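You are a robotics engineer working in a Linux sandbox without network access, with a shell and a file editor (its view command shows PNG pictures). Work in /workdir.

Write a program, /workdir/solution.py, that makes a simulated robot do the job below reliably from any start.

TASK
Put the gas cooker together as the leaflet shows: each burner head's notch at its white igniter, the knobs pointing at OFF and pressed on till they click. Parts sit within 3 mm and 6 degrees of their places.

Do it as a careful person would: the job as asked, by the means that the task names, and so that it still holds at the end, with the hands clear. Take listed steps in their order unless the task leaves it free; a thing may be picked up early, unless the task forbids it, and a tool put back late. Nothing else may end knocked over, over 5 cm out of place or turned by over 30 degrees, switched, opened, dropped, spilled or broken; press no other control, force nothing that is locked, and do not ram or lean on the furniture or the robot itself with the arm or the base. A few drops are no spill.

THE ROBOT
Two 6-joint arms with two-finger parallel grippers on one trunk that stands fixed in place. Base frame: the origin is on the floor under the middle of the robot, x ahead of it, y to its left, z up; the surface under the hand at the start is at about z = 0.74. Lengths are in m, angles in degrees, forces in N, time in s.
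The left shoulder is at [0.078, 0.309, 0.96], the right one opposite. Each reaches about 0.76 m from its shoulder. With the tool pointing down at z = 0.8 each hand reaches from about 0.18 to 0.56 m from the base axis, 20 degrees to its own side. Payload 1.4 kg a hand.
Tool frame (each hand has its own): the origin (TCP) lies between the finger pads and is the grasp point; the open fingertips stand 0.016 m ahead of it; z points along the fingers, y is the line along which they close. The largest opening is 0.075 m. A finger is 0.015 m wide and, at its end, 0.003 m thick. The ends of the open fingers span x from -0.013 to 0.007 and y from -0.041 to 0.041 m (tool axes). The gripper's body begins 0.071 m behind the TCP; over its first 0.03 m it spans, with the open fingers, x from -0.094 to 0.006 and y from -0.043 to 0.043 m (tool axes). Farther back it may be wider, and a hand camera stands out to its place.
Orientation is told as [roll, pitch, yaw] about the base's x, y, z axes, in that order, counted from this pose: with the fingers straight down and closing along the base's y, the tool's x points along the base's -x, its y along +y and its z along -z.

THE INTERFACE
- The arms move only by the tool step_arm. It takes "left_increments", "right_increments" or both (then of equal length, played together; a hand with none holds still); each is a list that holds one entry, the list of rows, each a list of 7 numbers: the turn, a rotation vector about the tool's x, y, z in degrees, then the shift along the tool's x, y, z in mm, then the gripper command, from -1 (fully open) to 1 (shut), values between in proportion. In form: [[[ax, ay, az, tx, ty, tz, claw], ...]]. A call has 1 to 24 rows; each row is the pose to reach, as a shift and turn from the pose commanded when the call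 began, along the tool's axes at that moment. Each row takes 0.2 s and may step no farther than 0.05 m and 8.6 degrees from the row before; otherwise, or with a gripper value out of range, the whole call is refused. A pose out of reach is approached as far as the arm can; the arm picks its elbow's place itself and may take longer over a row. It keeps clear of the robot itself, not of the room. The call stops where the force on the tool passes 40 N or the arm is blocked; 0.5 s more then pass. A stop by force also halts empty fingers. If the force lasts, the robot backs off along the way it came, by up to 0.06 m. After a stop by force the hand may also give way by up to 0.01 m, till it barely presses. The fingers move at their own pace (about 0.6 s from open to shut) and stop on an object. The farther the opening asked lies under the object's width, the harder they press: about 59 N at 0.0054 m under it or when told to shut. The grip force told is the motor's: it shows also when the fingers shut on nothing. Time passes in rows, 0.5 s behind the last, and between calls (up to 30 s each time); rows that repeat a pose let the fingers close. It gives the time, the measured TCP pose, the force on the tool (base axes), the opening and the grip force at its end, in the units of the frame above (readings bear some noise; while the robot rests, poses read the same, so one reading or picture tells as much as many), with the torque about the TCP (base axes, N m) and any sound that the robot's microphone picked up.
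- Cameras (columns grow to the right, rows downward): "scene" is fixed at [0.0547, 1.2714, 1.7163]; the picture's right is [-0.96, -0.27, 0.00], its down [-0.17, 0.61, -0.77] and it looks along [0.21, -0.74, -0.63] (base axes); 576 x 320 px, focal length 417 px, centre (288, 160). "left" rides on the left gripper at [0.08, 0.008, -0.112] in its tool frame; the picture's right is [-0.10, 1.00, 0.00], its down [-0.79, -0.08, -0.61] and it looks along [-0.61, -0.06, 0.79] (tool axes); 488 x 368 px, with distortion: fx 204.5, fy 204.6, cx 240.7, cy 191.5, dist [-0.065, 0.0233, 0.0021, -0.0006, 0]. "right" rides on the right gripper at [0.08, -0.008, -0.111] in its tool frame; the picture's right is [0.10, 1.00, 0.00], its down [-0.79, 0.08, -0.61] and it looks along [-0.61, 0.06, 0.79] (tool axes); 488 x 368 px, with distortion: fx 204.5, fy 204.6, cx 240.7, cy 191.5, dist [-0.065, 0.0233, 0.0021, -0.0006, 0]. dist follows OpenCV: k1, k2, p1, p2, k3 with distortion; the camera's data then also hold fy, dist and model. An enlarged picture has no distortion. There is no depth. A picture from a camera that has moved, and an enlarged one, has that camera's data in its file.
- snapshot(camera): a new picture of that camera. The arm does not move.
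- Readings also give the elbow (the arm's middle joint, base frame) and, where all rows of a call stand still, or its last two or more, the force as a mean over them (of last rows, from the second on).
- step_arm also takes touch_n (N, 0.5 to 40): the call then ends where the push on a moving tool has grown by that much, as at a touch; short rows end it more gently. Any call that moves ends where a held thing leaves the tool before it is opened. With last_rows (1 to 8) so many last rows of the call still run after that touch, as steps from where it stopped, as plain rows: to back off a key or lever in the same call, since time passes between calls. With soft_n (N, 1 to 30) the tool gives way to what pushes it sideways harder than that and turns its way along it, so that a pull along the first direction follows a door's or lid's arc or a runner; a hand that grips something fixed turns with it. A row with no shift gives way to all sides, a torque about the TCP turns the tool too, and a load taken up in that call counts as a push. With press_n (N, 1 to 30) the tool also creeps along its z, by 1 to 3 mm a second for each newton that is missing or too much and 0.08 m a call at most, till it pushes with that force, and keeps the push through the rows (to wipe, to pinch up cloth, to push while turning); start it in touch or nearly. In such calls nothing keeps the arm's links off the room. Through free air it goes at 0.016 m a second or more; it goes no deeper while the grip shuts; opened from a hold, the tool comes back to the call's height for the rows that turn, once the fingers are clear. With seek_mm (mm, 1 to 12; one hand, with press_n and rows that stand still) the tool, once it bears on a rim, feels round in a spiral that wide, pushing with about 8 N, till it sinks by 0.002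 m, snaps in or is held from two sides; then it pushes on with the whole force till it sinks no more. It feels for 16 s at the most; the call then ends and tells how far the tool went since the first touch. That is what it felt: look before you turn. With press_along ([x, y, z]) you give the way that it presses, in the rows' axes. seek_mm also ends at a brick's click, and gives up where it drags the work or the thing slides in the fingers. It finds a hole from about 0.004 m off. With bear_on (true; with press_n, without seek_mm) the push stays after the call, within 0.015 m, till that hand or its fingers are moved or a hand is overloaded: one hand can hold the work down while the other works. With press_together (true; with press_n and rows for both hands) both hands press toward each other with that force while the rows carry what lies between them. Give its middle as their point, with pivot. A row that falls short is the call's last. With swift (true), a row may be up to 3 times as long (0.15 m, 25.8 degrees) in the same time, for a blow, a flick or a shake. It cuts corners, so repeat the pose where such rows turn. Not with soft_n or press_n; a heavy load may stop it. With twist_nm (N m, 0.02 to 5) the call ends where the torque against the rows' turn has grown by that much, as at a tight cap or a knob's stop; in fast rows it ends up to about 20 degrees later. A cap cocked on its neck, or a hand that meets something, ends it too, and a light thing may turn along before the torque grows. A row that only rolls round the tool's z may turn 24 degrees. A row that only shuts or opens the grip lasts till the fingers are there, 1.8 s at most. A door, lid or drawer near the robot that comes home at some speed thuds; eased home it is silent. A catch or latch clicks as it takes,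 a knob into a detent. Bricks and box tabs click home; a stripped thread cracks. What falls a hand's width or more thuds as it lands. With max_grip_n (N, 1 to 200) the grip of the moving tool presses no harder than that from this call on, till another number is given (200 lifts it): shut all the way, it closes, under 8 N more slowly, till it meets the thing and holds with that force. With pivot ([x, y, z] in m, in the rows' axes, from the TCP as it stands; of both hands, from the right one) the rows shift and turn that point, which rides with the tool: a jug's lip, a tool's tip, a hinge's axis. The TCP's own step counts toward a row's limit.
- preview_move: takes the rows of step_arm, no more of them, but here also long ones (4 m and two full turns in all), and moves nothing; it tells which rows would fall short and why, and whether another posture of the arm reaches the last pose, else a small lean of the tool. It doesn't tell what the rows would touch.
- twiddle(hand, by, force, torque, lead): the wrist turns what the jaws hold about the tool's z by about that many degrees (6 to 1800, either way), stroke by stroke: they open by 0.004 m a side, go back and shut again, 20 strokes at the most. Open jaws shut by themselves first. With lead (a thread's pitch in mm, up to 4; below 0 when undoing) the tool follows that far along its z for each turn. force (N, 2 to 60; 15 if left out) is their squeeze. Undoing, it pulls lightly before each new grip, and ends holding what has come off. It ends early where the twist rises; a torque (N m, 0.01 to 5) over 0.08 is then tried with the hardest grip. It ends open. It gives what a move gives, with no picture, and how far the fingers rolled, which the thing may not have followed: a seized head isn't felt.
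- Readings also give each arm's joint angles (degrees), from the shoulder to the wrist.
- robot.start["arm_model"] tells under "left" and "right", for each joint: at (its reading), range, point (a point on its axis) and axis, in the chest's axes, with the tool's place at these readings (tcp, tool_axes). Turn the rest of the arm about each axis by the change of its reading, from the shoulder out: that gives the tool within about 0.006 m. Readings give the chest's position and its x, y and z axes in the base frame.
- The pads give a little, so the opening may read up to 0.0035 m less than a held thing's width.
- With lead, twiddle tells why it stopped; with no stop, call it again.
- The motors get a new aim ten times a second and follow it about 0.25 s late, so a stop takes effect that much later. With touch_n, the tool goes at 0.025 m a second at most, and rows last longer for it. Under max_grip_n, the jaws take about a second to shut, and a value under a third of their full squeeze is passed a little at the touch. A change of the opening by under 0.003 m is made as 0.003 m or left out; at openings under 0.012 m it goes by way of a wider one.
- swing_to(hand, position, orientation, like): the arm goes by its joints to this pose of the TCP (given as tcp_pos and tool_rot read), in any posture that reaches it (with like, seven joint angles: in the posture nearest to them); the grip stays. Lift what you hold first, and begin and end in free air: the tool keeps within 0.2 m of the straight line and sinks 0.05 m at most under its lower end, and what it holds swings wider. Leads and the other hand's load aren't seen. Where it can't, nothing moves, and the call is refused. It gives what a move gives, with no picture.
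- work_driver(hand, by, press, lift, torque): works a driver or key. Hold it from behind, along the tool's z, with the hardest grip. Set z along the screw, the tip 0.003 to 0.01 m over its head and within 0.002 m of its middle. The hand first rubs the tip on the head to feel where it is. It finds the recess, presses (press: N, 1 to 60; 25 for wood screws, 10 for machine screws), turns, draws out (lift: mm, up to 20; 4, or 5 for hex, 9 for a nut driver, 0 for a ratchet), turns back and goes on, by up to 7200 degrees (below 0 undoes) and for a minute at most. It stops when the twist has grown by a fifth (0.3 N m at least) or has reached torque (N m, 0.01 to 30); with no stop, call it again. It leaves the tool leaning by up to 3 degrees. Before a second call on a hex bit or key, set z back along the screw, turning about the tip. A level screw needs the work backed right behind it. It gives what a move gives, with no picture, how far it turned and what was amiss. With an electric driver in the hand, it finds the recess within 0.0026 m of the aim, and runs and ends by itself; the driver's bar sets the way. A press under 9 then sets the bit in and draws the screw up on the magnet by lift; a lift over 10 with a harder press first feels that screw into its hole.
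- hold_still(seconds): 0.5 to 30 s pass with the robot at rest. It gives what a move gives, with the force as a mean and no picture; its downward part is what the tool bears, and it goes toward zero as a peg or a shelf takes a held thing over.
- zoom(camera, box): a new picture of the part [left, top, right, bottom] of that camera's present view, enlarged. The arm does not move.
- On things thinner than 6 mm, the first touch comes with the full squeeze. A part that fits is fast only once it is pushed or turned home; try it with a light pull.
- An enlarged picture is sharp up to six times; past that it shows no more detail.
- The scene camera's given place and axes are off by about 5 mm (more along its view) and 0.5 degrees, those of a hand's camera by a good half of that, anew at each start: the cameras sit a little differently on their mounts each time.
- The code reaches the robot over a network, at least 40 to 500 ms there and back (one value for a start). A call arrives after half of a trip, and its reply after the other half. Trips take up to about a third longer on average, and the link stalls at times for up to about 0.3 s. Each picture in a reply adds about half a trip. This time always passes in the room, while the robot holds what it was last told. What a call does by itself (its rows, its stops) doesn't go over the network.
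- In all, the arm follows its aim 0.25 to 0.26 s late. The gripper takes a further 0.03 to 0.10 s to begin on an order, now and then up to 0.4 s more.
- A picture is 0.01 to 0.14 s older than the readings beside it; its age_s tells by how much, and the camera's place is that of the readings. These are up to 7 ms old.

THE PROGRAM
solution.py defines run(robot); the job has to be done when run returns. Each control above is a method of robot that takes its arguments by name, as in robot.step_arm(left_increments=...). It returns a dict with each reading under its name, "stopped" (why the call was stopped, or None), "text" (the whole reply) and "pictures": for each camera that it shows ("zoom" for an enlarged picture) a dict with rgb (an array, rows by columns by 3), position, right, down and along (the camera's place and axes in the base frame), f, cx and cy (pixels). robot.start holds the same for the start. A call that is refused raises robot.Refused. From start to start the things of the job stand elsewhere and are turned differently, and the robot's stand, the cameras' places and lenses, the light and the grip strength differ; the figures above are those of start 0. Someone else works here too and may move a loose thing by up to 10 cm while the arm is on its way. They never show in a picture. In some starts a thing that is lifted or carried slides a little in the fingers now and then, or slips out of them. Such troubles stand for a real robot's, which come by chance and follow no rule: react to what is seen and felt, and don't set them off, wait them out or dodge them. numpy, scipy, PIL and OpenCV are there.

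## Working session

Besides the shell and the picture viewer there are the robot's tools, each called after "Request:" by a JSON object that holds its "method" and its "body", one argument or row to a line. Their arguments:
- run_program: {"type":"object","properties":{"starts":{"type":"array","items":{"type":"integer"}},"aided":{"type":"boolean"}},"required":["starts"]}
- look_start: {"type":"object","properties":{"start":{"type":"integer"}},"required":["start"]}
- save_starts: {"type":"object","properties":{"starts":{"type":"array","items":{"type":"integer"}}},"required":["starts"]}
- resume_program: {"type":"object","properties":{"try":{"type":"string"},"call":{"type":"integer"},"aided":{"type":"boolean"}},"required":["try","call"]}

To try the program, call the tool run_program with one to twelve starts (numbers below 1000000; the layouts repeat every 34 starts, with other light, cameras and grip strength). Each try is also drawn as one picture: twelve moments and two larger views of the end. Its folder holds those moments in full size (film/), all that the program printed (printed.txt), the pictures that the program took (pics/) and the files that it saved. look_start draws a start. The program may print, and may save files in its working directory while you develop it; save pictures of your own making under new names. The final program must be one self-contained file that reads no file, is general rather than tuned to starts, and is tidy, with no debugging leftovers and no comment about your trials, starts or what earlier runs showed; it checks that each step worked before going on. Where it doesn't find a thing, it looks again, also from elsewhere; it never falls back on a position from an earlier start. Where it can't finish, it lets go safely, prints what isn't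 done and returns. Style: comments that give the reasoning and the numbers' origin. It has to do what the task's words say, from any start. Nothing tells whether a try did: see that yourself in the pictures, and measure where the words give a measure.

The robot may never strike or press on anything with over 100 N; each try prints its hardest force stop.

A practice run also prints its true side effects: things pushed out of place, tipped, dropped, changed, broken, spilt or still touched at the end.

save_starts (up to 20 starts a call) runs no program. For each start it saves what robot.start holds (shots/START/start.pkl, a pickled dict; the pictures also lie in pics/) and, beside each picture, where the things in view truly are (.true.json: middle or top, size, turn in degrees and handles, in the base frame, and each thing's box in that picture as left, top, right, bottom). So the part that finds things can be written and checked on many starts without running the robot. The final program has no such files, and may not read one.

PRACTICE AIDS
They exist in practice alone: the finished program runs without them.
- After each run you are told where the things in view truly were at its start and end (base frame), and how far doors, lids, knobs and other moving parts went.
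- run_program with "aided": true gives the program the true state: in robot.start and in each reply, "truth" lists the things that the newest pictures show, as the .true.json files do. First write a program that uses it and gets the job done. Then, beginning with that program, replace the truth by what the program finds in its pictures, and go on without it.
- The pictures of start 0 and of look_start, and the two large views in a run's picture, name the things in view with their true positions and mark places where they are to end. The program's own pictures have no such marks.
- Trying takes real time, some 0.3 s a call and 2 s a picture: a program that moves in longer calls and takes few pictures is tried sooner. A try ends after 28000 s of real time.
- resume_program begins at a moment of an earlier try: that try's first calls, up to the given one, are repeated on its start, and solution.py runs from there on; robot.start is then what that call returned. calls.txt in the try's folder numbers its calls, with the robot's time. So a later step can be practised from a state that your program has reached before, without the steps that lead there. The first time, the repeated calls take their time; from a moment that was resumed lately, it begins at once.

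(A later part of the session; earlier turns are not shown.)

```bash
cd /workdir; cat src/e_kinds.py; cat src/f_world.py
```

```text
# ---------------------------------------------------------------- the parts

HEADINGS = 36                                           # grasps are tried every 10 degrees
ANY = range(HEADINGS)
TURNS = [flat(0, 0, 0, step * 2 * math.pi / HEADINGS) for step in ANY]
AT_IGNITER = [k for k in ANY if not 4 <= k % 18 <= 14]  # a finger within 40 degrees of a head's notch
ARMS = range(0, HEADINGS, HEADINGS // 4)                # along the arms of a pan support


class Grasp:
    """The tool's pose in the part's frame, and the way the fingers come off it.

    back: that way, in the part's frame; None for straight up in the room;
    span, opening: the fingers' width on the part and on the way to it;
    steps: the headings at which it can be used;
    swing: how the part moves, in its own frame, as the fingers shut on it."""

    def __init__(self, place, back, cost, span, opening, steps=ANY, swing=np.eye(4)):
        self.place, self.back, self.cost, self.steps, self.swing = place, back, cost, steps, swing
        self.span, self.opening = span, opening

    def turned(self, step):
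        Z = TURNS[step]
        return Grasp(Z @ self.place, Z[:3, :3] @ self.back, self.cost, self.span, self.opening,
                     swing=Z @ self.swing @ Z.T)

    def tool(self, part_place, off=0.0):
        return shifted(part_place @ self.place, off * (UP if self.back is None else part_place[:3, :3] @ self.back))


def pinch(lean):
    """The tool's pose with upright pads whose deepest point is at the origin."""
    R = hand_down(0, lean * DEG)
    pad = R @ (0.25 + 4.5 * np.clip(lean / 30, -1, 1), 0, 16)       # a little inside the fingertip's lower corner
    lowest = min((R @ (x, 0, z))[2] for x, z, _ in FINGER[:2])
    return pose(R, np.array([-pad[0], 0, -lowest]) * MM)


def side_grasps(depth, span, opening, steps=ANY, at=(0, 0), cost=0.0, leans=(-25, -12, 0, 12, 24, 34, 42, 48)):
    """The pads upright, the fingertips reaching down to `depth` (mm over the part's foot).

    Leaning about the closing line leaves the part level; leaning out adds to the arm's reach, and
    leaning in keeps the camera off the robot's platform."""
    return [Grasp(shifted(pinch(lean), np.array([*at, depth]) * MM), UP, cost + 0.3 * (lean / 30) ** 2,
                  span * MM, opening * MM, steps) for lean in leans]


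def wall_grasps(slope=41.5, radius=60.3, depth=7):
    """The tray's wall between the pads, the fingers sloping as it does."""
    grasps = []
    sloped = hand_down(0, slope * DEG)
    for roll in (-90, 90):
        for lean in (-12, 0, 12):
            R = sloped @ turn_z(roll * DEG) @ turn_y(-lean * DEG)
            tip = np.array([-radius, 0, depth + abs(lean) / 12]) * MM
            grasps.append(Grasp(pose(R, tip - R @ (0, 0, TIP[2])), -sloped[:, 2], abs(lean) / 60, 4 * MM, 13 * MM))
    return grasps


def bore_grasps():
    """For a flame ring where the wide open hand does not fit: one finger in its bore."""
    return [g for side in (-1, 1) for g in side_grasps(9.5, 18.5, 32, ANY, (0, side * 19.5), 2, (-8, 6, 20))]


def post_grasps():
    """For a pan support at the end of the reach: its nearest post, also askew, so that it swings round."""
    grasps = []
    for skew in (0, -13, 13, -26, 26, -37, 37):
        for g in side_grasps(45, 3, 22, ARMS, (-68, 0), 0.3 + abs(skew) / 20, (44, 50, 55, 60)):
            g.swing = flat(-73 * MM, 0, 0, skew * DEG) @ flat(73 * MM, 0, 0)
            grasps.append(g)
    return grasps


class Kind:
    """What holds for all parts of one sort; lengths are given in mm.

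    weight: in N, by how far the joints yield to it;
    folds: how many turns about its axis look alike, 0 for a round part;
    seated: the height of its foot over the top sheet when it is home, `yaw` its turn there;
    entry, hover: how far above that it begins to go on, and is clear of everything at its seat;
    rim: how high over its foot the fingers can span it, however it lies; 0 where it is too wide;
    slack: how far beside its seat it may be and still slide in;
    barred: the headings of grasps with which it cannot be put on."""

    def __init__(self, name, shape, radius, height, weight, folds, seated, entry, hover, grasps,
                 rim=0, yaw=0, slack=1.4, barred=()):
        self.name, self.shape, self.weight, self.folds, self.grasps = name, shape, weight, folds, grasps
        self.yaw, self.barred = yaw * DEG, list(barred)
        self.radius, self.height, self.seated, self.entry, self.hover, self.rim, self.slack = (
            v * MM for v in (radius, height, seated, entry, hover, rim, slack))
        self.members = [(shape, np.eye(4))]
        self.turns = range(0, HEADINGS, HEADINGS // folds if folds else 1)
        ring = [turn_z(a) @ (self.radius, 0, 0) for a in np.arange(0, 360, 20) * DEG]
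        self.points = np.array([p * k + z * UP for p in ring for k, z in ((1, 0), (0.5, 0), (1, self.height))])

    def way_off(self, grasp):
        """How far back from the grasp the fingertips are 6 mm over the part's top."""
        if grasp.back is None:
            return self.radius + 12 * MM
        return (self.height + 6 * MM - carried(grasp.place, TIP)[2]) / grasp.back[2]

    def lying(self, R):
        """The part's pose when it lies over the origin, turned by R."""
        return pose(R, -np.r_[R[:2, 2] * self.height / 2, (self.points @ R[2]).min()])

    @cached_property
    def attitudes(self):
        """How it may lie after a fall, in steps that an outline's fit can bridge; the wide parts only lean."""
        step, most = (22.5 * DEG, math.pi) if self.rim else (10 * DEG, 50 * DEG)
        spins = (0, 60, 120) if self.shape.fillets else (0,)        # a handle looks different as it turns
        return [self.lying(turn_z(a) @ turn_y(tilt) @ turn_z(spin * DEG))
                for tilt in np.arange(0, most + step / 2, step)
                for a in np.linspace(0, 2 * math.pi, max(1, round(2 * math.pi * math.sin(tilt) / step)), endpoint=False)
                for spin in spins]


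TRAY = Kind("tray", tray_shape(), 68, 14, 1.0, 0, 0, 6, 45, wall_grasps())
LARGE_HEAD = Kind("large head", head_shape(29, 19.15, 5.27, 14.4), 29, 26, 1.7, 1, 7.7, 12.5, 38,
                  side_grasps(13, 57, 70), rim=19.5, barred=AT_IGNITER)
SMALL_HEAD = Kind("small head", head_shape(23, 14.15, 4.2, 10.4), 23, 26, 0.85, 1, 7.7, 12.5, 38,
                  side_grasps(13, 45, 58), rim=19.5, barred=AT_IGNITER)
RING = Kind("flame ring", ring_shape(), 29, 15, 1.8, 0, 27.7, 6, 30,
            bore_grasps() + side_grasps(7.5, 57, 70), rim=10.5)
LARGE_CAP = Kind("large cap", cap_shape(29.5, 11.5), 29.5, 14, 1.3, 0, 36.7, 5, 30, side_grasps(6, 57.5, 70), rim=9)
SMALL_CAP = Kind("small cap", cap_shape(23.5, 12.5), 23.5, 14, 0.75, 0, 27.7, 5, 30, side_grasps(6, 45.5, 58), rim=9)
SUPPORT = Kind("pan support", support_shape(), 78, 59, 1.85, 4, 0, 14, 60,
               side_grasps(45, 3, 22, ARMS, (-54, 0)) + side_grasps(45, 3, 22, ARMS, (54, 0)) + post_grasps(), yaw=45)
KNOB = Kind("knob", knob_shape(), 18, 21, 0.2, 1, 3.5, 11, 35,
            side_grasps(10.5, 11, 25, (9, 27)) + side_grasps(3, 33.5, 48, cost=0.5), rim=4.5, slack=0.9)
KNOB.points = np.vstack([KNOB.points * (1, 1, 9 / 21), KNOB.points * (5.65 / 18, 16.5 / 18, 1)])  # skirt and handle

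# The leaflet's steps in their order; within a step the order is free.
STEPS = ([(TRAY, LARGE), (TRAY, SMALL)], [(LARGE_HEAD, LARGE), (SMALL_HEAD, SMALL)], [(RING, LARGE)],
         [(LARGE_CAP, LARGE), (SMALL_CAP, SMALL)], [(SUPPORT, LARGE), (SUPPORT, SMALL)],
         [(KNOB, SPINDLES[0]), (KNOB, SPINDLES[1])])
WANTED = [kind for step in STEPS for kind, _ in step]
KINDS = list(dict.fromkeys(WANTED))


class Part:
    def __init__(self, kind, place):
        self.kind = kind
        self.place = place                              # in the room, while it lies loose
        self.home = self.seat = None                    # in the cooker's frame, once it is on: as meant, as seen
        self.held = None                                # in the tool's frame, while it is carried
        self.grasp = None
        self.turn_known = not kind.folds                # whether its notch, line or arms have been seen


# ---------------------------------------------------------------- what is where

COOKER = cooker_shape()
DIAL = add_dial(Shape(), mark_weight=2)                 # the mark stays out of the knob's shadow
CORNERS = [(x * HALF_X * MM, y * HALF_Y * MM, 0) for x in (-1, 1) for y in (-1, 1)]


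def fixed_shapes():
    """The table, and the robot's platform, mast and shoulders with the margin that the arms keep from them."""
    table, body = Shape(), Shape()
    table.box((-500, -1500, 0), (1500, 1500, TABLE / MM))
    body.box((-200, -444, 798), (163, 444, 868))
    body.box((-200, -80, 868), (60, 80, 1600))
    for y in (-300, 300):
        body.box((0, y - 50, 868), (130, y + 50, 1010))
    return table, body


TABLE_TOP, BODY = fixed_shapes()
LEAFLET = Shape()                                       # room left for the leaflet that leans behind the cooker
LEAFLET.solid([(x, y, z) for y in (-290, 290) for x, z in ((160, -62), (450, -62), (290, 220), (450, 220))])


class World:
    """The things, and a Kalman filter for both arms' errors and the cooker's x, y and yaw."""

    def __init__(self, robot):
        self.state = np.zeros(21)
        arm_doubt = [*np.array([1, 2, 2.5, 3, 1, 1.5]) * DEG, 3 * MM, 3 * MM, 3 * MM]
        self.covariance = np.diag(np.array(2 * arm_doubt + [0, 0, 0]) ** 2)
        self.arms = Arm(robot, "left", self.state[:9]), Arm(robot, "right", self.state[9:18])
        self.cooker_known = False
        self.parts = []
        self.losses = []                                # the points where parts were lost, the latest last
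        self.phantoms = []                              # those where a tumbled part failed a second look
        self.shaken = False                             # whether something may have hit the parts that are on
        self.ground = None                              # lines round the part of the table that is known to be there
        self.sides, self.walls = [0.0, 0.0], None
        for arm in self.arms:
            self.widen([arm.foot, *carried(arm.tool, hand_points(OPEN))])

    def widen(self, points):
        """A wall may stand beside the table: the hands go at most 9 cm beyond what is known to be there."""
        y = np.array(points)[:, 1]
        self.sides = [min(self.sides[0], y.min() - 0.09), max(self.sides[1], y.max() + 0.09)]
        self.walls = Shape()
        for side, far in zip(self.sides, (-3000, 3000)):
            self.walls.box((-3000, side / MM, 0), (3000, far, 3000))

    @property
    def cooker(self):
        return flat(self.state[18], self.state[19], HOB, self.state[20])

    def put_cooker(self, T):
        """Start the cooker's place anew."""
        self.state[18:] = *T[:2, 3], yaw_of(T)
        self.covariance[18:], self.covariance[:, 18:] = 0, 0
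        self.covariance[18:, 18:] = np.diag([0.1, 0.1, 0.3]) ** 2
        self.cooker_known = True
        self.widen(carried(T, CORNERS))

    def other(self, arm):
        return self.arms[arm is self.arms[0]]

    def parking(self, arm):
        """The tool's pose high up at the arm's own side, out of the other arm's way."""
        y = np.clip(math.copysign(0.4, arm.foot[1]), self.sides[0] + 0.1, self.sides[1] - 0.1)
        azimuth = math.asin((y - arm.foot[1]) / 0.25)
        return pose(hand_down(azimuth), (arm.foot[0] + 0.25 * math.cos(azimuth), y, HIGH_UP))

    def nearest_arm(self, point):
        return min(self.arms, key=lambda arm: np.linalg.norm(point - arm.foot))

    def over_cooker(self, points, margin=0.0):
        return (np.abs(carried(inverse(self.cooker), points)[..., :2]) - margin < (HALF_X * MM, HALF_Y * MM)).all(-1)

    def loose(self):
        return [p for p in self.parts if p.seat is None and p.held is None]

    def seated(self):
        return [p for p in self.parts if p.seat is not None]

    def where(self, part):
        return part.place if part.seat is None else self.cooker @ part.seat

    def lose(self, part, doubted=False):
        """Forget a part that is not where it was, or perhaps never was there; it has to be looked for anew."""
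        self.parts.remove(part)
        self.losses.append(carried(part.place, part.kind.height / 2 * UP))
        self.shaken |= self.over_cooker(self.losses[-1], part.kind.radius)
        if doubted and part.place[2, 3] != TABLE:
            self.phantoms.append(self.losses[-1])

    def misleads(self, point, eye):
        """Whether what looks like a fallen part there was no part before, or is rather a drawing on the leaflet."""
        if not self.losses:
            return False
        beyond = point + np.linspace(0, 0.3, 7)[:, None] * (point - eye)
        beyond = beyond[np.cumsum(COOKER.gaps(carried(inverse(self.cooker), beyond)) < 0) == 0]
        drawn = (LEAFLET.gaps(beyond - self.cooker[:3, 3]) < 0.01).any()
        return count_near(self.phantoms, point) > 1 or (drawn and count_near(self.true_losses(), point, 0.15) == 0)

    def true_losses(self):
        return [point for point in self.losses if not count_near(self.phantoms, point, MM)]

    def over(self, part):
        """The parts that were put on the same burner after this one."""
        return [p for p in self.seated() if KINDS.index(p.kind) > KINDS.index(part.kind)
                and np.linalg.norm((p.home - part.home)[:2, 3]) < 0.01]

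    def unseat(self, part, found):
        """A part is not home but at `found` on the cooker, or gone.  It and all that is over it count as loose."""
        part.seat = part.seat if found is None else found
        for p in [part, *self.over(part)]:
            p.place, p.seat = self.where(p), None
        if found is None:
            self.lose(part)

    def note_ground(self):
        """Wherever things stand, and between them, there is table."""
        points = np.vstack([carried(self.cooker, CORNERS)] + [carried(p.place, p.kind.points) for p in self.parts])
        self.ground = ConvexHull(points[:, :2]).equations
        self.widen(points)

    def assembly(self, but=None):
        """The cooker with the parts that are on it."""
        return [(COOKER, np.eye(4))] + [(p.kind.shape, p.seat) for p in self.seated() if p is not but]

    def things(self, but=()):
        found = [(p.kind.shape, self.where(p)) for p in self.parts if p.held is None and p not in but]
        return found + [(COOKER, self.cooker)] * self.cooker_known

    def obstacles(self, but=()):
        found = self.things(but) + [(BODY, np.eye(4)), (self.walls, np.eye(4))]
        if self.cooker_known:
            found.append((LEAFLET, pose(position=self.cooker[:3, 3])))
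        return [(shape, inverse(T)) for shape, T in found]

    def blockers(self, arm, things=()):
        """What may hide edges from this hand's camera."""
        back, tool = inverse(arm.eye), inverse(arm.mount)
        found = [(hand_shape(arm.width), tool, 1.5 * MM)] + [(shape, back @ T, 2 * MM) for shape, T in things]
        found.append((BODY, back, 5 * MM))
        if arm.load:
            found.append((arm.load.kind.shape, tool @ arm.load.held, 1.5 * MM))
        return found

    def learn(self, arm, seen, level=None):
        """Correct the arm's errors by a sighting of the cooker, or of a part that lies at `level`."""
        covariance = 4 * seen.covariance                # neighbouring edge points err alike
        if level is not None:
            covariance += np.diag([0.05, 0.05, 0, 0, 0, 0.5]) ** 2

        def miss():
            return between(arm.eye, (self.cooker if level is None else level) @ inverse(seen.place))

        residual, rate = miss(), np.zeros((6, len(self.state)))
        for i in range(len(self.state)):
            self.state[i] += 1e-5
            rate[:, i] = (residual - miss()) * 1e5
            self.state[i] -= 1e-5
        R, p = seen.place[:3, :3], seen.place[:3, 3]
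        spread = np.block([[R, np.cross(p, R.T).T], [0 * R, R]])
        # The joints' sag, which the filter leaves out, amounts to about 1 mm and 0.35 degrees.
        noise = spread @ covariance @ spread.T + np.diag([MM] * 3 + [0.35 * DEG] * 3) ** 2
        total = rate @ self.covariance @ rate.T + noise
        if residual @ np.linalg.solve(total, residual) > 50:
            return False
        gain = self.covariance @ rate.T @ np.linalg.inv(total)
        self.state += gain @ residual
        self.covariance -= gain @ rate @ self.covariance
        return True

    def doubt(self, arm):
        """How far the camera's direction may still be off."""
        first = 9 * self.arms.index(arm)
        pitch = self.covariance[first + 1:first + 4, first + 1:first + 4].sum()
        return math.sqrt(pitch + self.covariance[first + 4, first + 4] + (0.5 * DEG) ** 2)


def count_near(points, point, reach=0.025):
    return sum(np.linalg.norm((other - point)[:2]) < reach for other in points)


def in_sight(part, eye):
    """The share of a loose part that the robot's platform leaves visible to a camera at this pose."""
    return 1 - BODY.hides(carried(part.place, part.kind.points), eye[:3, 3], 5 * MM).mean()


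def clearance(points, obstacles):
    """The least distance of each set of points (the last two axes) from the obstacles."""
    every = points.reshape(-1, 3)
    gaps = np.full(len(every), 1.0)
    for shape, back in obstacles:
        gaps = np.minimum(gaps, shape.gaps(carried(back, every)))
    return gaps.reshape(points.shape[:-1]).min(-1)
```

```bash
cd /workdir; cat src/g_plan.py; cat src/c_vision.py
```

```text
# ---------------------------------------------------------------- choosing hand, grasp and way

class Plan:
    """Take the part with this arm and grasp to `seat` on the cooker, to `spot` on the table, or else set it right."""

    def __init__(self, cost, arm=None, grasp=None, seat=None, spot=None):
        self.cost, self.arm, self.grasp, self.seat, self.spot = cost, arm, grasp, seat, spot


def strain(q):
    """What a posture costs: little in mid range, about 1 where a joint nears its end."""
    _, _, elbow, pitch, yaw, roll = q / DEG
    return (max(0, (52 - elbow) / 14) ** 2 + 0.5 * max(0, (abs(pitch) - 72) / 12) ** 2
            + (yaw / 70) ** 2 + 0.5 * (roll / 100) ** 4)


def reach_costs(world, arm, part, options, rise=0.0):
    """What it costs to bring the hand to the part, for each (grasp, pose of the part) at one place.

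    The cost is infinite where the arm does not reach, the hand does not fit, or it cannot `rise` from there."""
    costs, ways = np.full(len(options), np.inf), {}
    for i, (grasp, place) in enumerate(options):
        way = grasp.tool(place), grasp.tool(place, 0.03)
        postures = [arm.joints(way[0], 2 * DEG)]
        if postures[0] is not None:
            postures += [arm.joints(T, 2 * DEG) for T in (way[1], raised(way[0], rise))]
        if all(q is not None for q in postures):
            ways[i] = *way, *map(arm.as_read, postures[:2])
            costs[i] = grasp.cost + max(map(strain, postures)) + sum(
                3 for T in arm.shunned if (np.abs(between(T, way[0])) < [0.02] * 3 + [13 * DEG] * 3).all())
    if not ways:
        return costs
    body = carried(place, part.kind.points)
    middle, tools = body.mean(0), np.array(list(ways.values()))
    # Where the part itself lies in the room left for the leaflet, the leaflet is not on that side.
    near = [(shape, back) for shape, back in world.obstacles(but=[part])
            if (0.03 if shape is LEAFLET else -1) < shape.gaps(carried(back, [middle]))[0] < 0.3]
    hand = hand_points(grasp.opening)
    points = np.einsum("nwij,pj->nwpi", tools[..., :3, :3], hand) + tools[..., None, :3, 3]
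    # The robot keeps the hand off its body by the readings, which may lie a centimetre from the truth.
    off_body = clearance(points[:, 2:], [(BODY, np.eye(4))]).min(1)
    tools, points = tools[:, :2], points[:, :2]
    over_table = (points[..., 2] - TABLE + 0.012 * (hand[:, 2] > -0.02)).min((1, 2))
    floor = body[:, 2].min() + 0.012                    # the tips may brush what the part lies on
    points[..., 2] = np.maximum(points[..., 2], floor)
    gaps = np.minimum.reduce([clearance(points, near).min(1), over_table, off_body])
    # A corner may also poke a finger's face, between the hand's points.
    edges = np.vstack([middle + UP] + [carried(inverse(back), shape.edge_points) for shape, back in near])
    edges = edges[(np.linalg.norm((edges - middle)[:, :2], axis=1) < 0.14) & (edges[:, 2] > floor)]
    poking = (edges - tools[:, 0, None, :3, 3]) @ tools[:, 0, :3, :3]
    gaps = np.minimum(gaps, clearance(poking, [(hand_solids(grasp.opening), np.eye(4))]))
    extra = np.where(gaps < 0, np.inf, 2 * np.maximum(0, 1.5 - gaps / (8 * MM)) ** 2 + 5 * (gaps < 2.5 * MM))
    eyes = (tools @ arm.mount[:, 3]).mean(1)[:, None, :3]
    sight = clearance(middle + (eyes - middle) * np.linspace(0.3, 1, 20)[:, None], near)
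    extra += 1.5 * np.clip(1 - sight / 0.015, 0, 1.5) ** 2          # something may hide the part from the camera
    parked = np.linalg.norm(tools[:, 0, :2, 3] - world.parking(world.other(arm))[:2, 3], axis=1)
    costs[list(ways)] += extra + np.maximum(0, (0.27 - parked) / 0.07) ** 2
    return costs


def grasp_costs(world, arm, part, place, turns=(0,), rise=0.0, taking=False):
    """The cost of each heading and grasp of the part at `place`."""
    costs = np.full((HEADINGS, len(part.kind.grasps)), np.inf)
    if np.linalg.norm(place[:3, 3] - arm.foot) < 0.85:
        for v, grasp in enumerate(part.kind.grasps):
            steps = list({(k + t) % HEADINGS for k in grasp.steps for t in turns})
            swing = grasp.swing if taking else np.eye(4)
            costs[steps, v] = reach_costs(world, arm, part, [(grasp, place @ TURNS[k] @ swing) for k in steps], rise)
    return costs


def free_spots(world, part, mover, fitters):
    """Some free places on the table that lie well for an arm that has the part and one that can put it on."""
    spots = grid(0.7, 0.02) + (0.4, 0.15, TABLE)
    spots = spots[(spots[:, :2] @ world.ground[:, :2].T + world.ground[:, 2]).max(1) < -part.kind.radius]
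    room = np.full(len(spots), 0.05)
    for shape, back in world.obstacles(but=[part]):
        if shape is not BODY:
            room = np.minimum(room, shape.gaps(carried(back, spots + 8 * MM * UP)) - part.kind.radius)
    for other in world.parts:
        if other is not part and other.seat is None:
            distance = np.linalg.norm(spots - other.place[:3, 3], axis=1)
            room = np.minimum(room, distance - other.kind.radius - part.kind.radius)

    def stretch(arms):                                  # an arm works best 0.3 to 0.42 m from its foot
        return np.min([np.maximum(0, np.abs(np.linalg.norm((spots - a.foot)[:, :2], axis=1) - 0.36) - 0.06)
                       for a in arms], axis=0)

    score = (stretch([mover]) + stretch(fitters) + 2 * np.maximum(0, 0.28 - spots[:, 0]) - 2 * room
             + 0.1 * np.linalg.norm(spots - part.place[:3, 3], axis=1))
    score[room < 12 * MM] = np.inf
    chosen = []
    while len(chosen) < 6 and np.isfinite(score.min()):
        chosen.append(spots[np.argmin(score)])
        score[np.linalg.norm(spots - chosen[-1], axis=1) < 0.05] = np.inf
    return chosen


def landing(world, arm, part, grasp, spots):
    """Cost and pose of the part when it is set down on one of the spots, as upright as the hand can turn it."""
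    kind, best = part.kind, (np.inf, None)
    for tilt in sorted(np.arange(-96, 97, 6), key=abs) if kind.rim else [0]:
        lying = kind.lying(turn(tilt * DEG * grasp.place[:3, 1]))
        cost = abs(tilt) / 12 + 2 * (tilt != 0)
        if cost < best[0] and tilt_of(lying @ grasp.place) > 115 * DEG:
            for spot in spots:
                places = [pose(position=spot) @ Z @ lying for Z in TURNS]
                costs = cost + reach_costs(world, arm, part, [(grasp, place) for place in places])
                best = min(best, (costs.min(), places[np.argmin(costs)]), key=lambda option: option[0])
    return best


def righting_plan(world, part):
    """Span a tumbled part across its level diameter, so that leaning the hand the other way turns it back.

    The table lets the hand lean by about 100 degrees in all; what lies upside down may need two goes."""
    kind, place = part.kind, part.place
    middle = carried(place, kind.rim * UP)
    depth = min(6 * MM, middle[2] - carried(place, kind.points)[:, 2].min() - 2.5 * MM)
    span, opening = kind.grasps[-1].span, min(OPEN, kind.grasps[-1].opening + 6 * MM)
    best = Plan(np.inf)
    for arm in world.arms:
        spots = free_spots(world, part, arm, [arm])[:3]
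        for lean in range(-42, 55, 8):
            for side in (-1, 1):                        # the camera on one side of the part's axis or the other
                grasps = []
                for Z in TURNS:
                    T = inverse(place) @ shifted(Z @ pinch(lean), middle - depth * UP)
                    if abs(T[2, 1]) < math.sin(11 * DEG) and side * Z[:3, 0] @ place[:3, 2] >= 0:
                        grasps.append(Grasp(T, None, 0.3 * (lean / 30) ** 2 + 30 * T[2, 1] ** 2, span, opening))
                costs = reach_costs(world, arm, part, [(grasp, place) for grasp in grasps])
                if costs.min(initial=np.inf) < best.cost:
                    grasp = grasps[np.argmin(costs)]
                    cost = costs.min() + landing(world, arm, part, grasp, spots)[0] - grasp.cost
                    best = min(best, Plan(cost, arm, grasp), key=lambda plan: plan.cost)
    return best


def clearing_plan(world, part):
    """Take a part that lies on the cooker, or leans on something, to a free place on the table."""
    best = Plan(np.inf)
    for arm in world.arms:
        spots = free_spots(world, part, arm, [arm])[:3]
        costs = grasp_costs(world, arm, part, part.place, taking=True)
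        for v, step in enumerate(costs.argmin(0)):
            if costs[step, v] < best.cost:
                grasp = part.kind.grasps[v].turned(step)
                cost = costs[step, v] + landing(world, arm, part, grasp, spots)[0] - grasp.cost
                best = min(best, Plan(cost, arm, grasp), key=lambda plan: plan.cost)
    return best


def make_plan(world, part, seat):
    """The cheapest way to bring the part to its seat, if need be by way of the table."""
    kind = part.kind
    if kind.rim and tilt_of(part.place) > 10 * DEG:
        return righting_plan(world, part)
    if seat is None:
        return clearing_plan(world, part)
    take, give, best = {}, {}, Plan(np.inf)
    for arm in world.arms:
        take[arm] = grasp_costs(world, arm, part, part.place, taking=True)
        costs = grasp_costs(world, arm, part, world.cooker @ seat, kind.turns, kind.entry + 0.01)
        take[arm][kind.barred] += 1                     # a finger may sink into the notch
        costs[kind.barred] = np.inf
        give[arm] = np.array([np.roll(costs, -t, 0) for t in kind.turns])
        total = take[arm] + give[arm]
        t, step, v = np.unravel_index(np.argmin(total), total.shape)
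        if total[t, step, v] < best.cost:
            best = Plan(total[t, step, v], arm, kind.grasps[v].turned(step), seat=seat @ TURNS[kind.turns[t]])
    detour = 2.0                                        # what putting it down on the way costs
    least_give = min(costs.min() for costs in give.values())
    fitters = [arm for arm in world.arms if give[arm].min() < least_give + 0.5]
    for arm in sorted(world.arms, key=lambda a: take[a].min()):
        if take[arm].min() + detour + least_give >= best.cost:
            break
        for spot in free_spots(world, part, arm, fitters):
            there = {a: grasp_costs(world, a, part, pose(position=spot), ANY) for a in {arm, *fitters}}
            for yaw in ANY:
                onward = min((np.roll(there[a], -yaw, 0) + give[a]).min() for a in fitters)
                total = take[arm] + np.roll(there[arm], -yaw, 0) + onward + detour
                step, v = np.unravel_index(np.argmin(total), total.shape)
                if total[step, v] < best.cost:
                    best = Plan(total[step, v], arm, kind.grasps[v].turned(step), spot=flat(*spot) @ TURNS[yaw])
    return best


def find_way(world, arm, goal):
    """Joint angles from here to the goal: up, across as low as is safe, and down."""
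    start = arm.tool
    end, points, safe = arm.joints_near(goal), hand_points(max(arm.width, arm.opening)), 18 * MM
    if arm.load:                                        # a wide part droops more, and may tip in the fingers
        points = np.vstack([points, carried(arm.load.held, arm.load.kind.points)])
        safe += 0.28 * arm.load.kind.radius

    def gap(postures, obstacle):
        return clearance(np.array([carried(arm.tool_at(q), points) for q in postures]), [obstacle]).min()

    def climb(T, height):
        return [arm.joints_near(raised(T, z)) for z in np.arange(height - T[2, 3], 1e-4, -0.02)[::-1]]

    # The room left for walls and leaflet is generous: a way may go as far into it as its ends do.
    obstacles = world.obstacles() + [(TABLE_TOP, np.eye(4))]
    allowed = [max(0, safe - gap([arm.q, end], o)) if o[0] in (world.walls, LEAFLET) else 0 for o in obstacles]
    ways = []
    for height in np.arange(min(start[2, 3], goal[2, 3]), 1.05, 0.015):
        try:
            up, down = [arm.q] + climb(start, height), climb(goal, height)[::-1] + [end]
        except Trouble:                                 # the arm cannot rise any higher here
            break
        count = 2 + int(np.abs(down[0] - up[-1]).max() / (2.5 * DEG))
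        across = list(np.linspace(up[-1], down[0], count))
        ways.append((min(gap(across, o) + a for o, a in zip(obstacles, allowed)), up[1:] + across[1:] + down[1:]))
        if ways[-1][0] > safe - MM:
            break
    least, way = max(ways, key=lambda w: w[0], default=(0, None))
    if least < 3 * MM:
        raise Trouble("no clear way")
    return way


def rest(world, arm):
    T = world.parking(arm)
    if np.linalg.norm(arm.tool[:3, 3] - T[:3, 3]) > 0.04:
        arm.follow(find_way(world, arm, T), 0.25)


def travel(world, arm, goal):
    rest(world, world.other(arm))
    arm.follow(find_way(world, arm, goal), 0.15 if arm.load else 0.25)


# ---------------------------------------------------------------- fitting shapes to pictures

def read_image(image, where):
    where = where.astype(np.float32)
    return cv2.remap(image, where[..., 0], where[..., 1], cv2.INTER_LINEAR, borderMode=cv2.BORDER_REPLICATE)


class View:
    """One picture.  Poses given to it are in its camera's frame."""

    def __init__(self, picture):
        self.image = cv2.GaussianBlur(picture["rgb"].astype(np.float32), (0, 0), 0.8)
        self.size = np.array(self.image.shape[1::-1])
        self.focal = np.array([picture["f"], picture.get("fy", picture["f"])], np.float32)
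        self.dist = picture.get("dist")
        # An enlarged picture counts from the corner of its first pixel, a plain one from the middle.
        self.centre = np.array([picture["cx"], picture["cy"]], np.float32) - (0.5 if self.dist is None else 0)
        left, _, right = np.linalg.svd(np.c_[picture["right"], picture["down"], picture["along"]])
        self.told = pose(left @ right, picture["position"])
        grain = self.image - cv2.GaussianBlur(self.image, (0, 0), 1.5)
        self.noise = max(0.25, 1.5 * float(np.median(np.abs(grain[::2, ::2]))))
        self.fresh = np.ones(self.image.shape[:2], np.float32)  # 0 where an edge is accounted for
        self.ridges, self.maps = None, {}

    def project(self, points):
        depth = np.maximum(points[..., 2], 1e-3)
        x, y = points[..., 0] / depth, points[..., 1] / depth
        if self.dist is not None:
            k1, k2, p1, p2, _ = self.dist
            r2 = x * x + y * y
            k = 1 + r2 * (k1 + k2 * r2)
            x, y = x * k + 2 * p1 * x * y + p2 * (r2 + 2 * x * x), y * k + p1 * (r2 + 2 * y * y) + 2 * p2 * x * y
        return np.stack([x, y], -1) * self.focal + self.centre

    def inside(self, pixels, margin=3):
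        return np.all((pixels > margin) & (pixels < self.size - 1 - margin), axis=-1)

    def across(self, rows, T):
        """For edge rows at pose T: camera points, pixels, picture normals, and foreshortening."""
        points = carried(T, rows[:, :3])
        pixels = self.project(points)
        along = self.project(points + 1e-4 * rows[:, 3:6] @ T[:3, :3].T) - pixels
        length = np.linalg.norm(along, axis=1) + 1e-12
        normals = np.column_stack([-along[:, 1], along[:, 0]]) / length[:, None]
        return points, pixels, normals, length * 1e4 * points[:, 2] / self.focal[0]

    def outline(self, members, T, blockers=(), spacing=4):
        """The edge rows of a group of (shape, pose in the group) that should show, the group at T.

        Blockers are (shape, pose, margin); the margin covers the doubt about where they are."""
        groups = []
        for shape, place in members:
            eye = inverse(T @ place)[:3, 3]
            rows = shape.sample(eye, spacing * np.linalg.norm(eye) / self.focal[0])
            rows[:, :3], rows[:, 3:6] = carried(place, rows[:, :3]), rows[:, 3:6] @ place[:3, :3].T
            groups.append(rows)
        rows = np.vstack(groups)
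        points, pixels, _, shown = self.across(rows, T)
        rows[:, 6] *= np.minimum(shown, 1)
        keep = (shown > 0.2) & self.inside(pixels) & (points[:, 2] > 0.02)
        rows, points = rows[keep], points[keep]
        for shape, place, margin in [(s, T @ p, -0.2 * MM) for s, p in members] + list(blockers):
            back = inverse(place)
            keep = ~shape.hides(carried(back, points), back[:3, 3], margin)
            rows, points = rows[keep], points[keep]
        # Seen edge-on, many edges fall on one line; together they count no more than two.
        cells = np.unique(self.project(points) // min(spacing, 6) @ (1, 4096), return_inverse=True)[1]
        rows[:, 6] /= np.maximum(1, np.bincount(cells, rows[:, 6])[cells] / 2)
        return rows

    def edges(self, pixels, normals, reach):
        """The offset and strength (0 to 1) of the likeliest edge along each normal.

        Only sharp steps that run along the expected edge count, which leaves out shadows and grain."""
        half = math.ceil(reach) + 4
        steps = np.arange(-half, half + 1.0)
        line = pixels[:, None] + steps[None, :, None] * normals[:, None]
        along = np.column_stack([normals[:, 1], -normals[:, 0]])[:, None]
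        a, b, c = (read_image(self.image, line + o * along) for o in (-1.5, 0, 1.5))
        mean = (a + b + c) / 3
        slope = np.sqrt(((mean[:, 2:] - mean[:, :-2]) ** 2).mean(2)) / 2
        askew = np.sqrt(((a - c) ** 2).mean(2))[:, 4:-4] / 3
        peak, before, after = slope[:, 3:-3], slope[:, 2:-4], slope[:, 4:-2]
        ridge = peak - np.minimum.reduce([slope[:, :-6], slope[:, 1:-5], slope[:, 5:-1], slope[:, 6:]])
        good = (peak >= before) & (peak > after) & (ridge > 1.5 * self.noise) & (askew < 0.6 * peak)
        strength = good * ridge / (np.abs(ridge) + 5 * self.noise) * read_image(self.fresh, line[:, 4:-4])
        offset = steps[4:-4] + np.clip(0.5 * (before - after) / np.minimum(before - 2 * peak + after, -1e-6), -0.5, 0.5)
        best = np.arange(len(pixels)), np.argmax(strength * np.exp(-2 * (offset / reach) ** 2), 1)
        return offset[best], strength[best]

    def strike(self, members, T):
        """Let the edges that lie within a millimetre of a known group's outline count no more."""
        points, pixels, normals, _ = self.across(self.outline(members, T, spacing=1.5), T)
        offset, strength = self.edges(pixels, normals, max(2, MM * self.focal[0] / points[:, 2].mean()))
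        for x, y in (pixels + offset[:, None] * normals)[strength > 0.1]:
            cv2.circle(self.fresh, (round(x), round(y)), 2, 0, -1)
        self.ridges, self.maps = None, {}

    def edge_maps(self, slack):
        """For 12 directions, how well an edge within `slack` pixels agrees, less the clutter there."""
        if self.ridges is None:
            gx, gy = (cv2.Sobel(self.image, cv2.CV_32F, *order) / 8 for order in ((1, 0), (0, 1)))
            a, b = (gx * gx - gy * gy).mean(2), (2 * gx * gy).mean(2)
            angle = 0.5 * np.arctan2(cv2.GaussianBlur(b, (0, 0), 1), cv2.GaussianBlur(a, (0, 0), 1))
            slope = np.hypot(a, b) ** 0.5
            pixels = np.stack(np.meshgrid(*map(np.arange, self.size)), -1).astype(np.float32)
            normals = np.stack([np.cos(angle), np.sin(angle)], -1)
            beside = [read_image(slope, pixels + o * normals) for o in (-1, 1, -2, 2, -3, 3)]
            ridge = slope - np.minimum.reduce(beside[2:])
            good = (slope >= beside[0]) & (slope >= beside[1]) & (ridge > 2 * self.noise)
            strength = good * ridge / (np.abs(ridge) + 8 * self.noise) * self.fresh
            self.ridges = [strength * np.maximum(np.cos(2 * angle - k * math.pi / 6), 0) ** 4 for k in range(12)]
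        if slack not in self.maps:
            disc = cv2.getStructuringElement(cv2.MORPH_ELLIPSE, (2 * round(0.7 * slack) + 1,) * 2)
            maps = np.array([cv2.GaussianBlur(cv2.dilate(r, disc), (0, 0), 0.45 * slack) for r in self.ridges])
            maps -= 0.7 * maps.mean(0)
            maps[:, [0, -1]] = maps[:, :, [0, -1]] = 0
            self.maps[slack] = maps
        return self.maps[slack]

    def scores(self, rows, T, shifts, slack, all_round=False):
        """How well the edge rows agree with the picture, at T moved by each shift of its own frame.

        `all_round` gives the worst of four directions' scores, so that a lone straight edge counts for nothing."""
        if len(rows) < 4:
            return np.zeros(len(shifts))
        points, _, normals, _ = self.across(rows, T)
        angle = np.arctan2(normals[:, 1], normals[:, 0])
        direction = np.round(angle * 12 / math.pi).astype(int) % 12
        weights = rows[:, 6:7] * (np.cos(angle[:, None] - np.arange(4) * 45 * DEG) ** 4 if all_round else 1)
        maps, result = self.edge_maps(slack), []
        for part in np.array_split(shifts @ T[:3, :3].T, 1 + len(shifts) * len(rows) // 100000):
            pixels = self.project(points.astype(np.float32) + part[:, None].astype(np.float32))
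            pixels = np.clip(np.rint(pixels), 0, self.size - 1).astype(int)
            result.append((maps[direction, pixels[..., 1], pixels[..., 0]] @ weights / weights.sum(0)).min(1))
        return np.concatenate(result)

    def equations(self, rows, T, reach):
        """How the pose moves each edge point across its edge, how far it should, with what weight, and which way."""
        points, pixels, normals, _ = self.across(rows, T)
        offset, strength = self.edges(pixels, normals, reach)
        rate = np.column_stack([((self.project(points + 1e-5 * axis) - pixels) * normals).sum(1) * 1e5
                                for axis in T[:3, :3].T])
        return np.hstack([rate, np.cross(rows[:, :3], rate)]), offset, strength, rows[:, 6], normals


class Sighting:
    """A fitted pose with its covariance.

    quality, keyed: the shares of the outline, and of its key edges, that lie on edges of the picture;
    length, key_length: how much of each is in sight;
    weakest: the least share among edges of one direction, which is near 0 where just a line was matched."""

    def __init__(self, place, covariance=None, quality=0.0, keyed=0.0, length=0.0, key_length=0.0, weakest=0.0):
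        self.place, self.covariance, self.quality, self.keyed = place, covariance, quality, keyed
        self.length, self.key_length, self.weakest = length, key_length, weakest

    @property
    def key_missed(self):
        """The key edges should show, but do not."""
        return self.key_length > 12 and self.keyed < 0.3


def fit(views, members, start, prior, doubt, blockers=(), reaches=(8, 6, 4, 3, 2, 2)):
    """Pull a group's outline onto the edges of pictures taken from one spot.

    `doubt` holds the standard deviations of `prior` along and about the group's own axes."""
    T, stiffness = start, np.diag(np.asarray(doubt, float) ** -2)
    for i, reach in enumerate(reaches):
        if i % 3 == 0:
            outlines = [view.outline(members, T, blockers) for view in views]
        if sum(map(len, outlines)) < 12:
            return Sighting(T)
        found = [view.equations(rows, T, reach) for view, rows in zip(views, outlines) if len(rows)]
        rate, offset, strength, weight, normals = (np.concatenate(column) for column in zip(*found))
        step, home = np.zeros(6), between(T, prior)
        for power in (1, 2, 2, 2):                      # points far from their edge count less and less
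            miss = (offset - rate @ step) / max(0.5, reach / 4)
            w = weight * strength / (1 + miss ** 2) ** power / max(1, reach / 2) ** 2
            normal = rate.T @ (rate * w[:, None]) + stiffness
            step = np.linalg.solve(normal, rate.T @ (w * offset) + stiffness @ home)
        T = T @ from_vector(step)
    on_edge = np.minimum(2 * strength, 1) * np.exp(-0.5 * ((offset - rate @ step) / 0.8) ** 2)
    key = weight * (np.vstack(outlines)[:, 7] == 1)
    facing = weight * np.cos(np.arctan2(*normals.T) - np.arange(0, 180, 30)[:, None] * DEG) ** 8
    return Sighting(T, np.linalg.inv(normal), weight @ on_edge / weight.sum(), key @ on_edge / (key.sum() + 3),
                    weight.sum(), key.sum(), (facing @ on_edge / (facing.sum(1) + 3)).min())


def search(views, members, prior, doubt, blockers=(), reach=0.008, yaws=(0.0,), tries=2, level=True):
    """Scan the first view for the group within `reach` of the prior, then fit the best matches.

    The scan is on the `level`, or else across the line of sight."""
    view = views[0]
    pixel = np.linalg.norm(prior[:3, 3]) / view.focal[0]
    slack = int(np.clip(reach / pixel / 10, 3, 8))
    shifts = grid(reach, slack * pixel)
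    if not level:
        shifts = shifts @ prior[:3, :3]
    elif abs(view.told[2, :3] @ prior[:3, 2]) < 0.9:    # it lies on its side
        shifts = shifts @ view.told[:3, :3] @ prior[:3, :3]
    starts = []
    for yaw in yaws:
        T = prior @ flat(0, 0, 0, yaw)
        scores = view.scores(view.outline(members, T, blockers, 8), T, shifts, slack)
        for _ in range(tries):
            best = np.argmax(scores)
            starts.append((scores[best], T @ pose(position=shifts[best])))
            scores[np.linalg.norm(shifts - shifts[best], axis=1) < 2.5 * slack * pixel] = -1
    starts.sort(key=lambda start: -start[0])
    reaches = (2 * slack, 1.6 * slack, 1.3 * slack, 8, 6, 4, 3, 2, 2)
    best = Sighting(prior)
    for _, T in starts[:tries]:
        seen = fit(views, members, T, T, doubt, blockers, sorted(reaches, reverse=True))
        best = max(best, seen, key=lambda s: s.quality)
        if best.quality > 0.7:
            break
    return best


def find_turn(view, shape, T, period):
    """The pose turned about its own axis to where the key edges agree best with the picture."""
    eye = inverse(T)[:3, 3]
    rows = shape.sample(eye, 4 * np.linalg.norm(eye) / view.focal[0])
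    rows = rows[rows[:, 7] > 0]
    poses = [T @ flat(0, 0, 0, yaw) for yaw in np.arange(-period / 2, period / 2, 2 * DEG)]
    return max(poses, key=lambda P: view.scores(rows, P, np.zeros((1, 3)), 4)[0])


def locate(view, kind, prior, doubt, blockers, reach, trust=1.0, tries=13):
    """Find a part within `reach` of the prior; a poor match is tried anew from other heights and tilts.

    Quite another turn than the prior's is taken only if its key edges agree better by `trust` (0 to 1)."""
    best = Sighting(prior)
    nudges = [np.zeros(6)] + [k * s * doubt[i] * np.eye(6)[i] for k in (1.5, 3) for i in (2, 3, 4) for s in (1, -1)]
    for nudge in nudges[:tries]:
        seen = search([view], kind.members, prior @ from_vector(nudge), doubt, blockers, reach)
        if kind.folds and seen.keyed + 3 * trust < 1:
            T = find_turn(view, kind.shape, seen.place, 2 * math.pi / kind.folds)
            turned = fit([view], kind.members, T, T, doubt, blockers)
            if turned.keyed > max(seen.keyed, trust) + trust:
                seen = turned
        best = max(best, seen, key=lambda s: s.quality)
        if best.quality > 0.6:
            break
    return best
```

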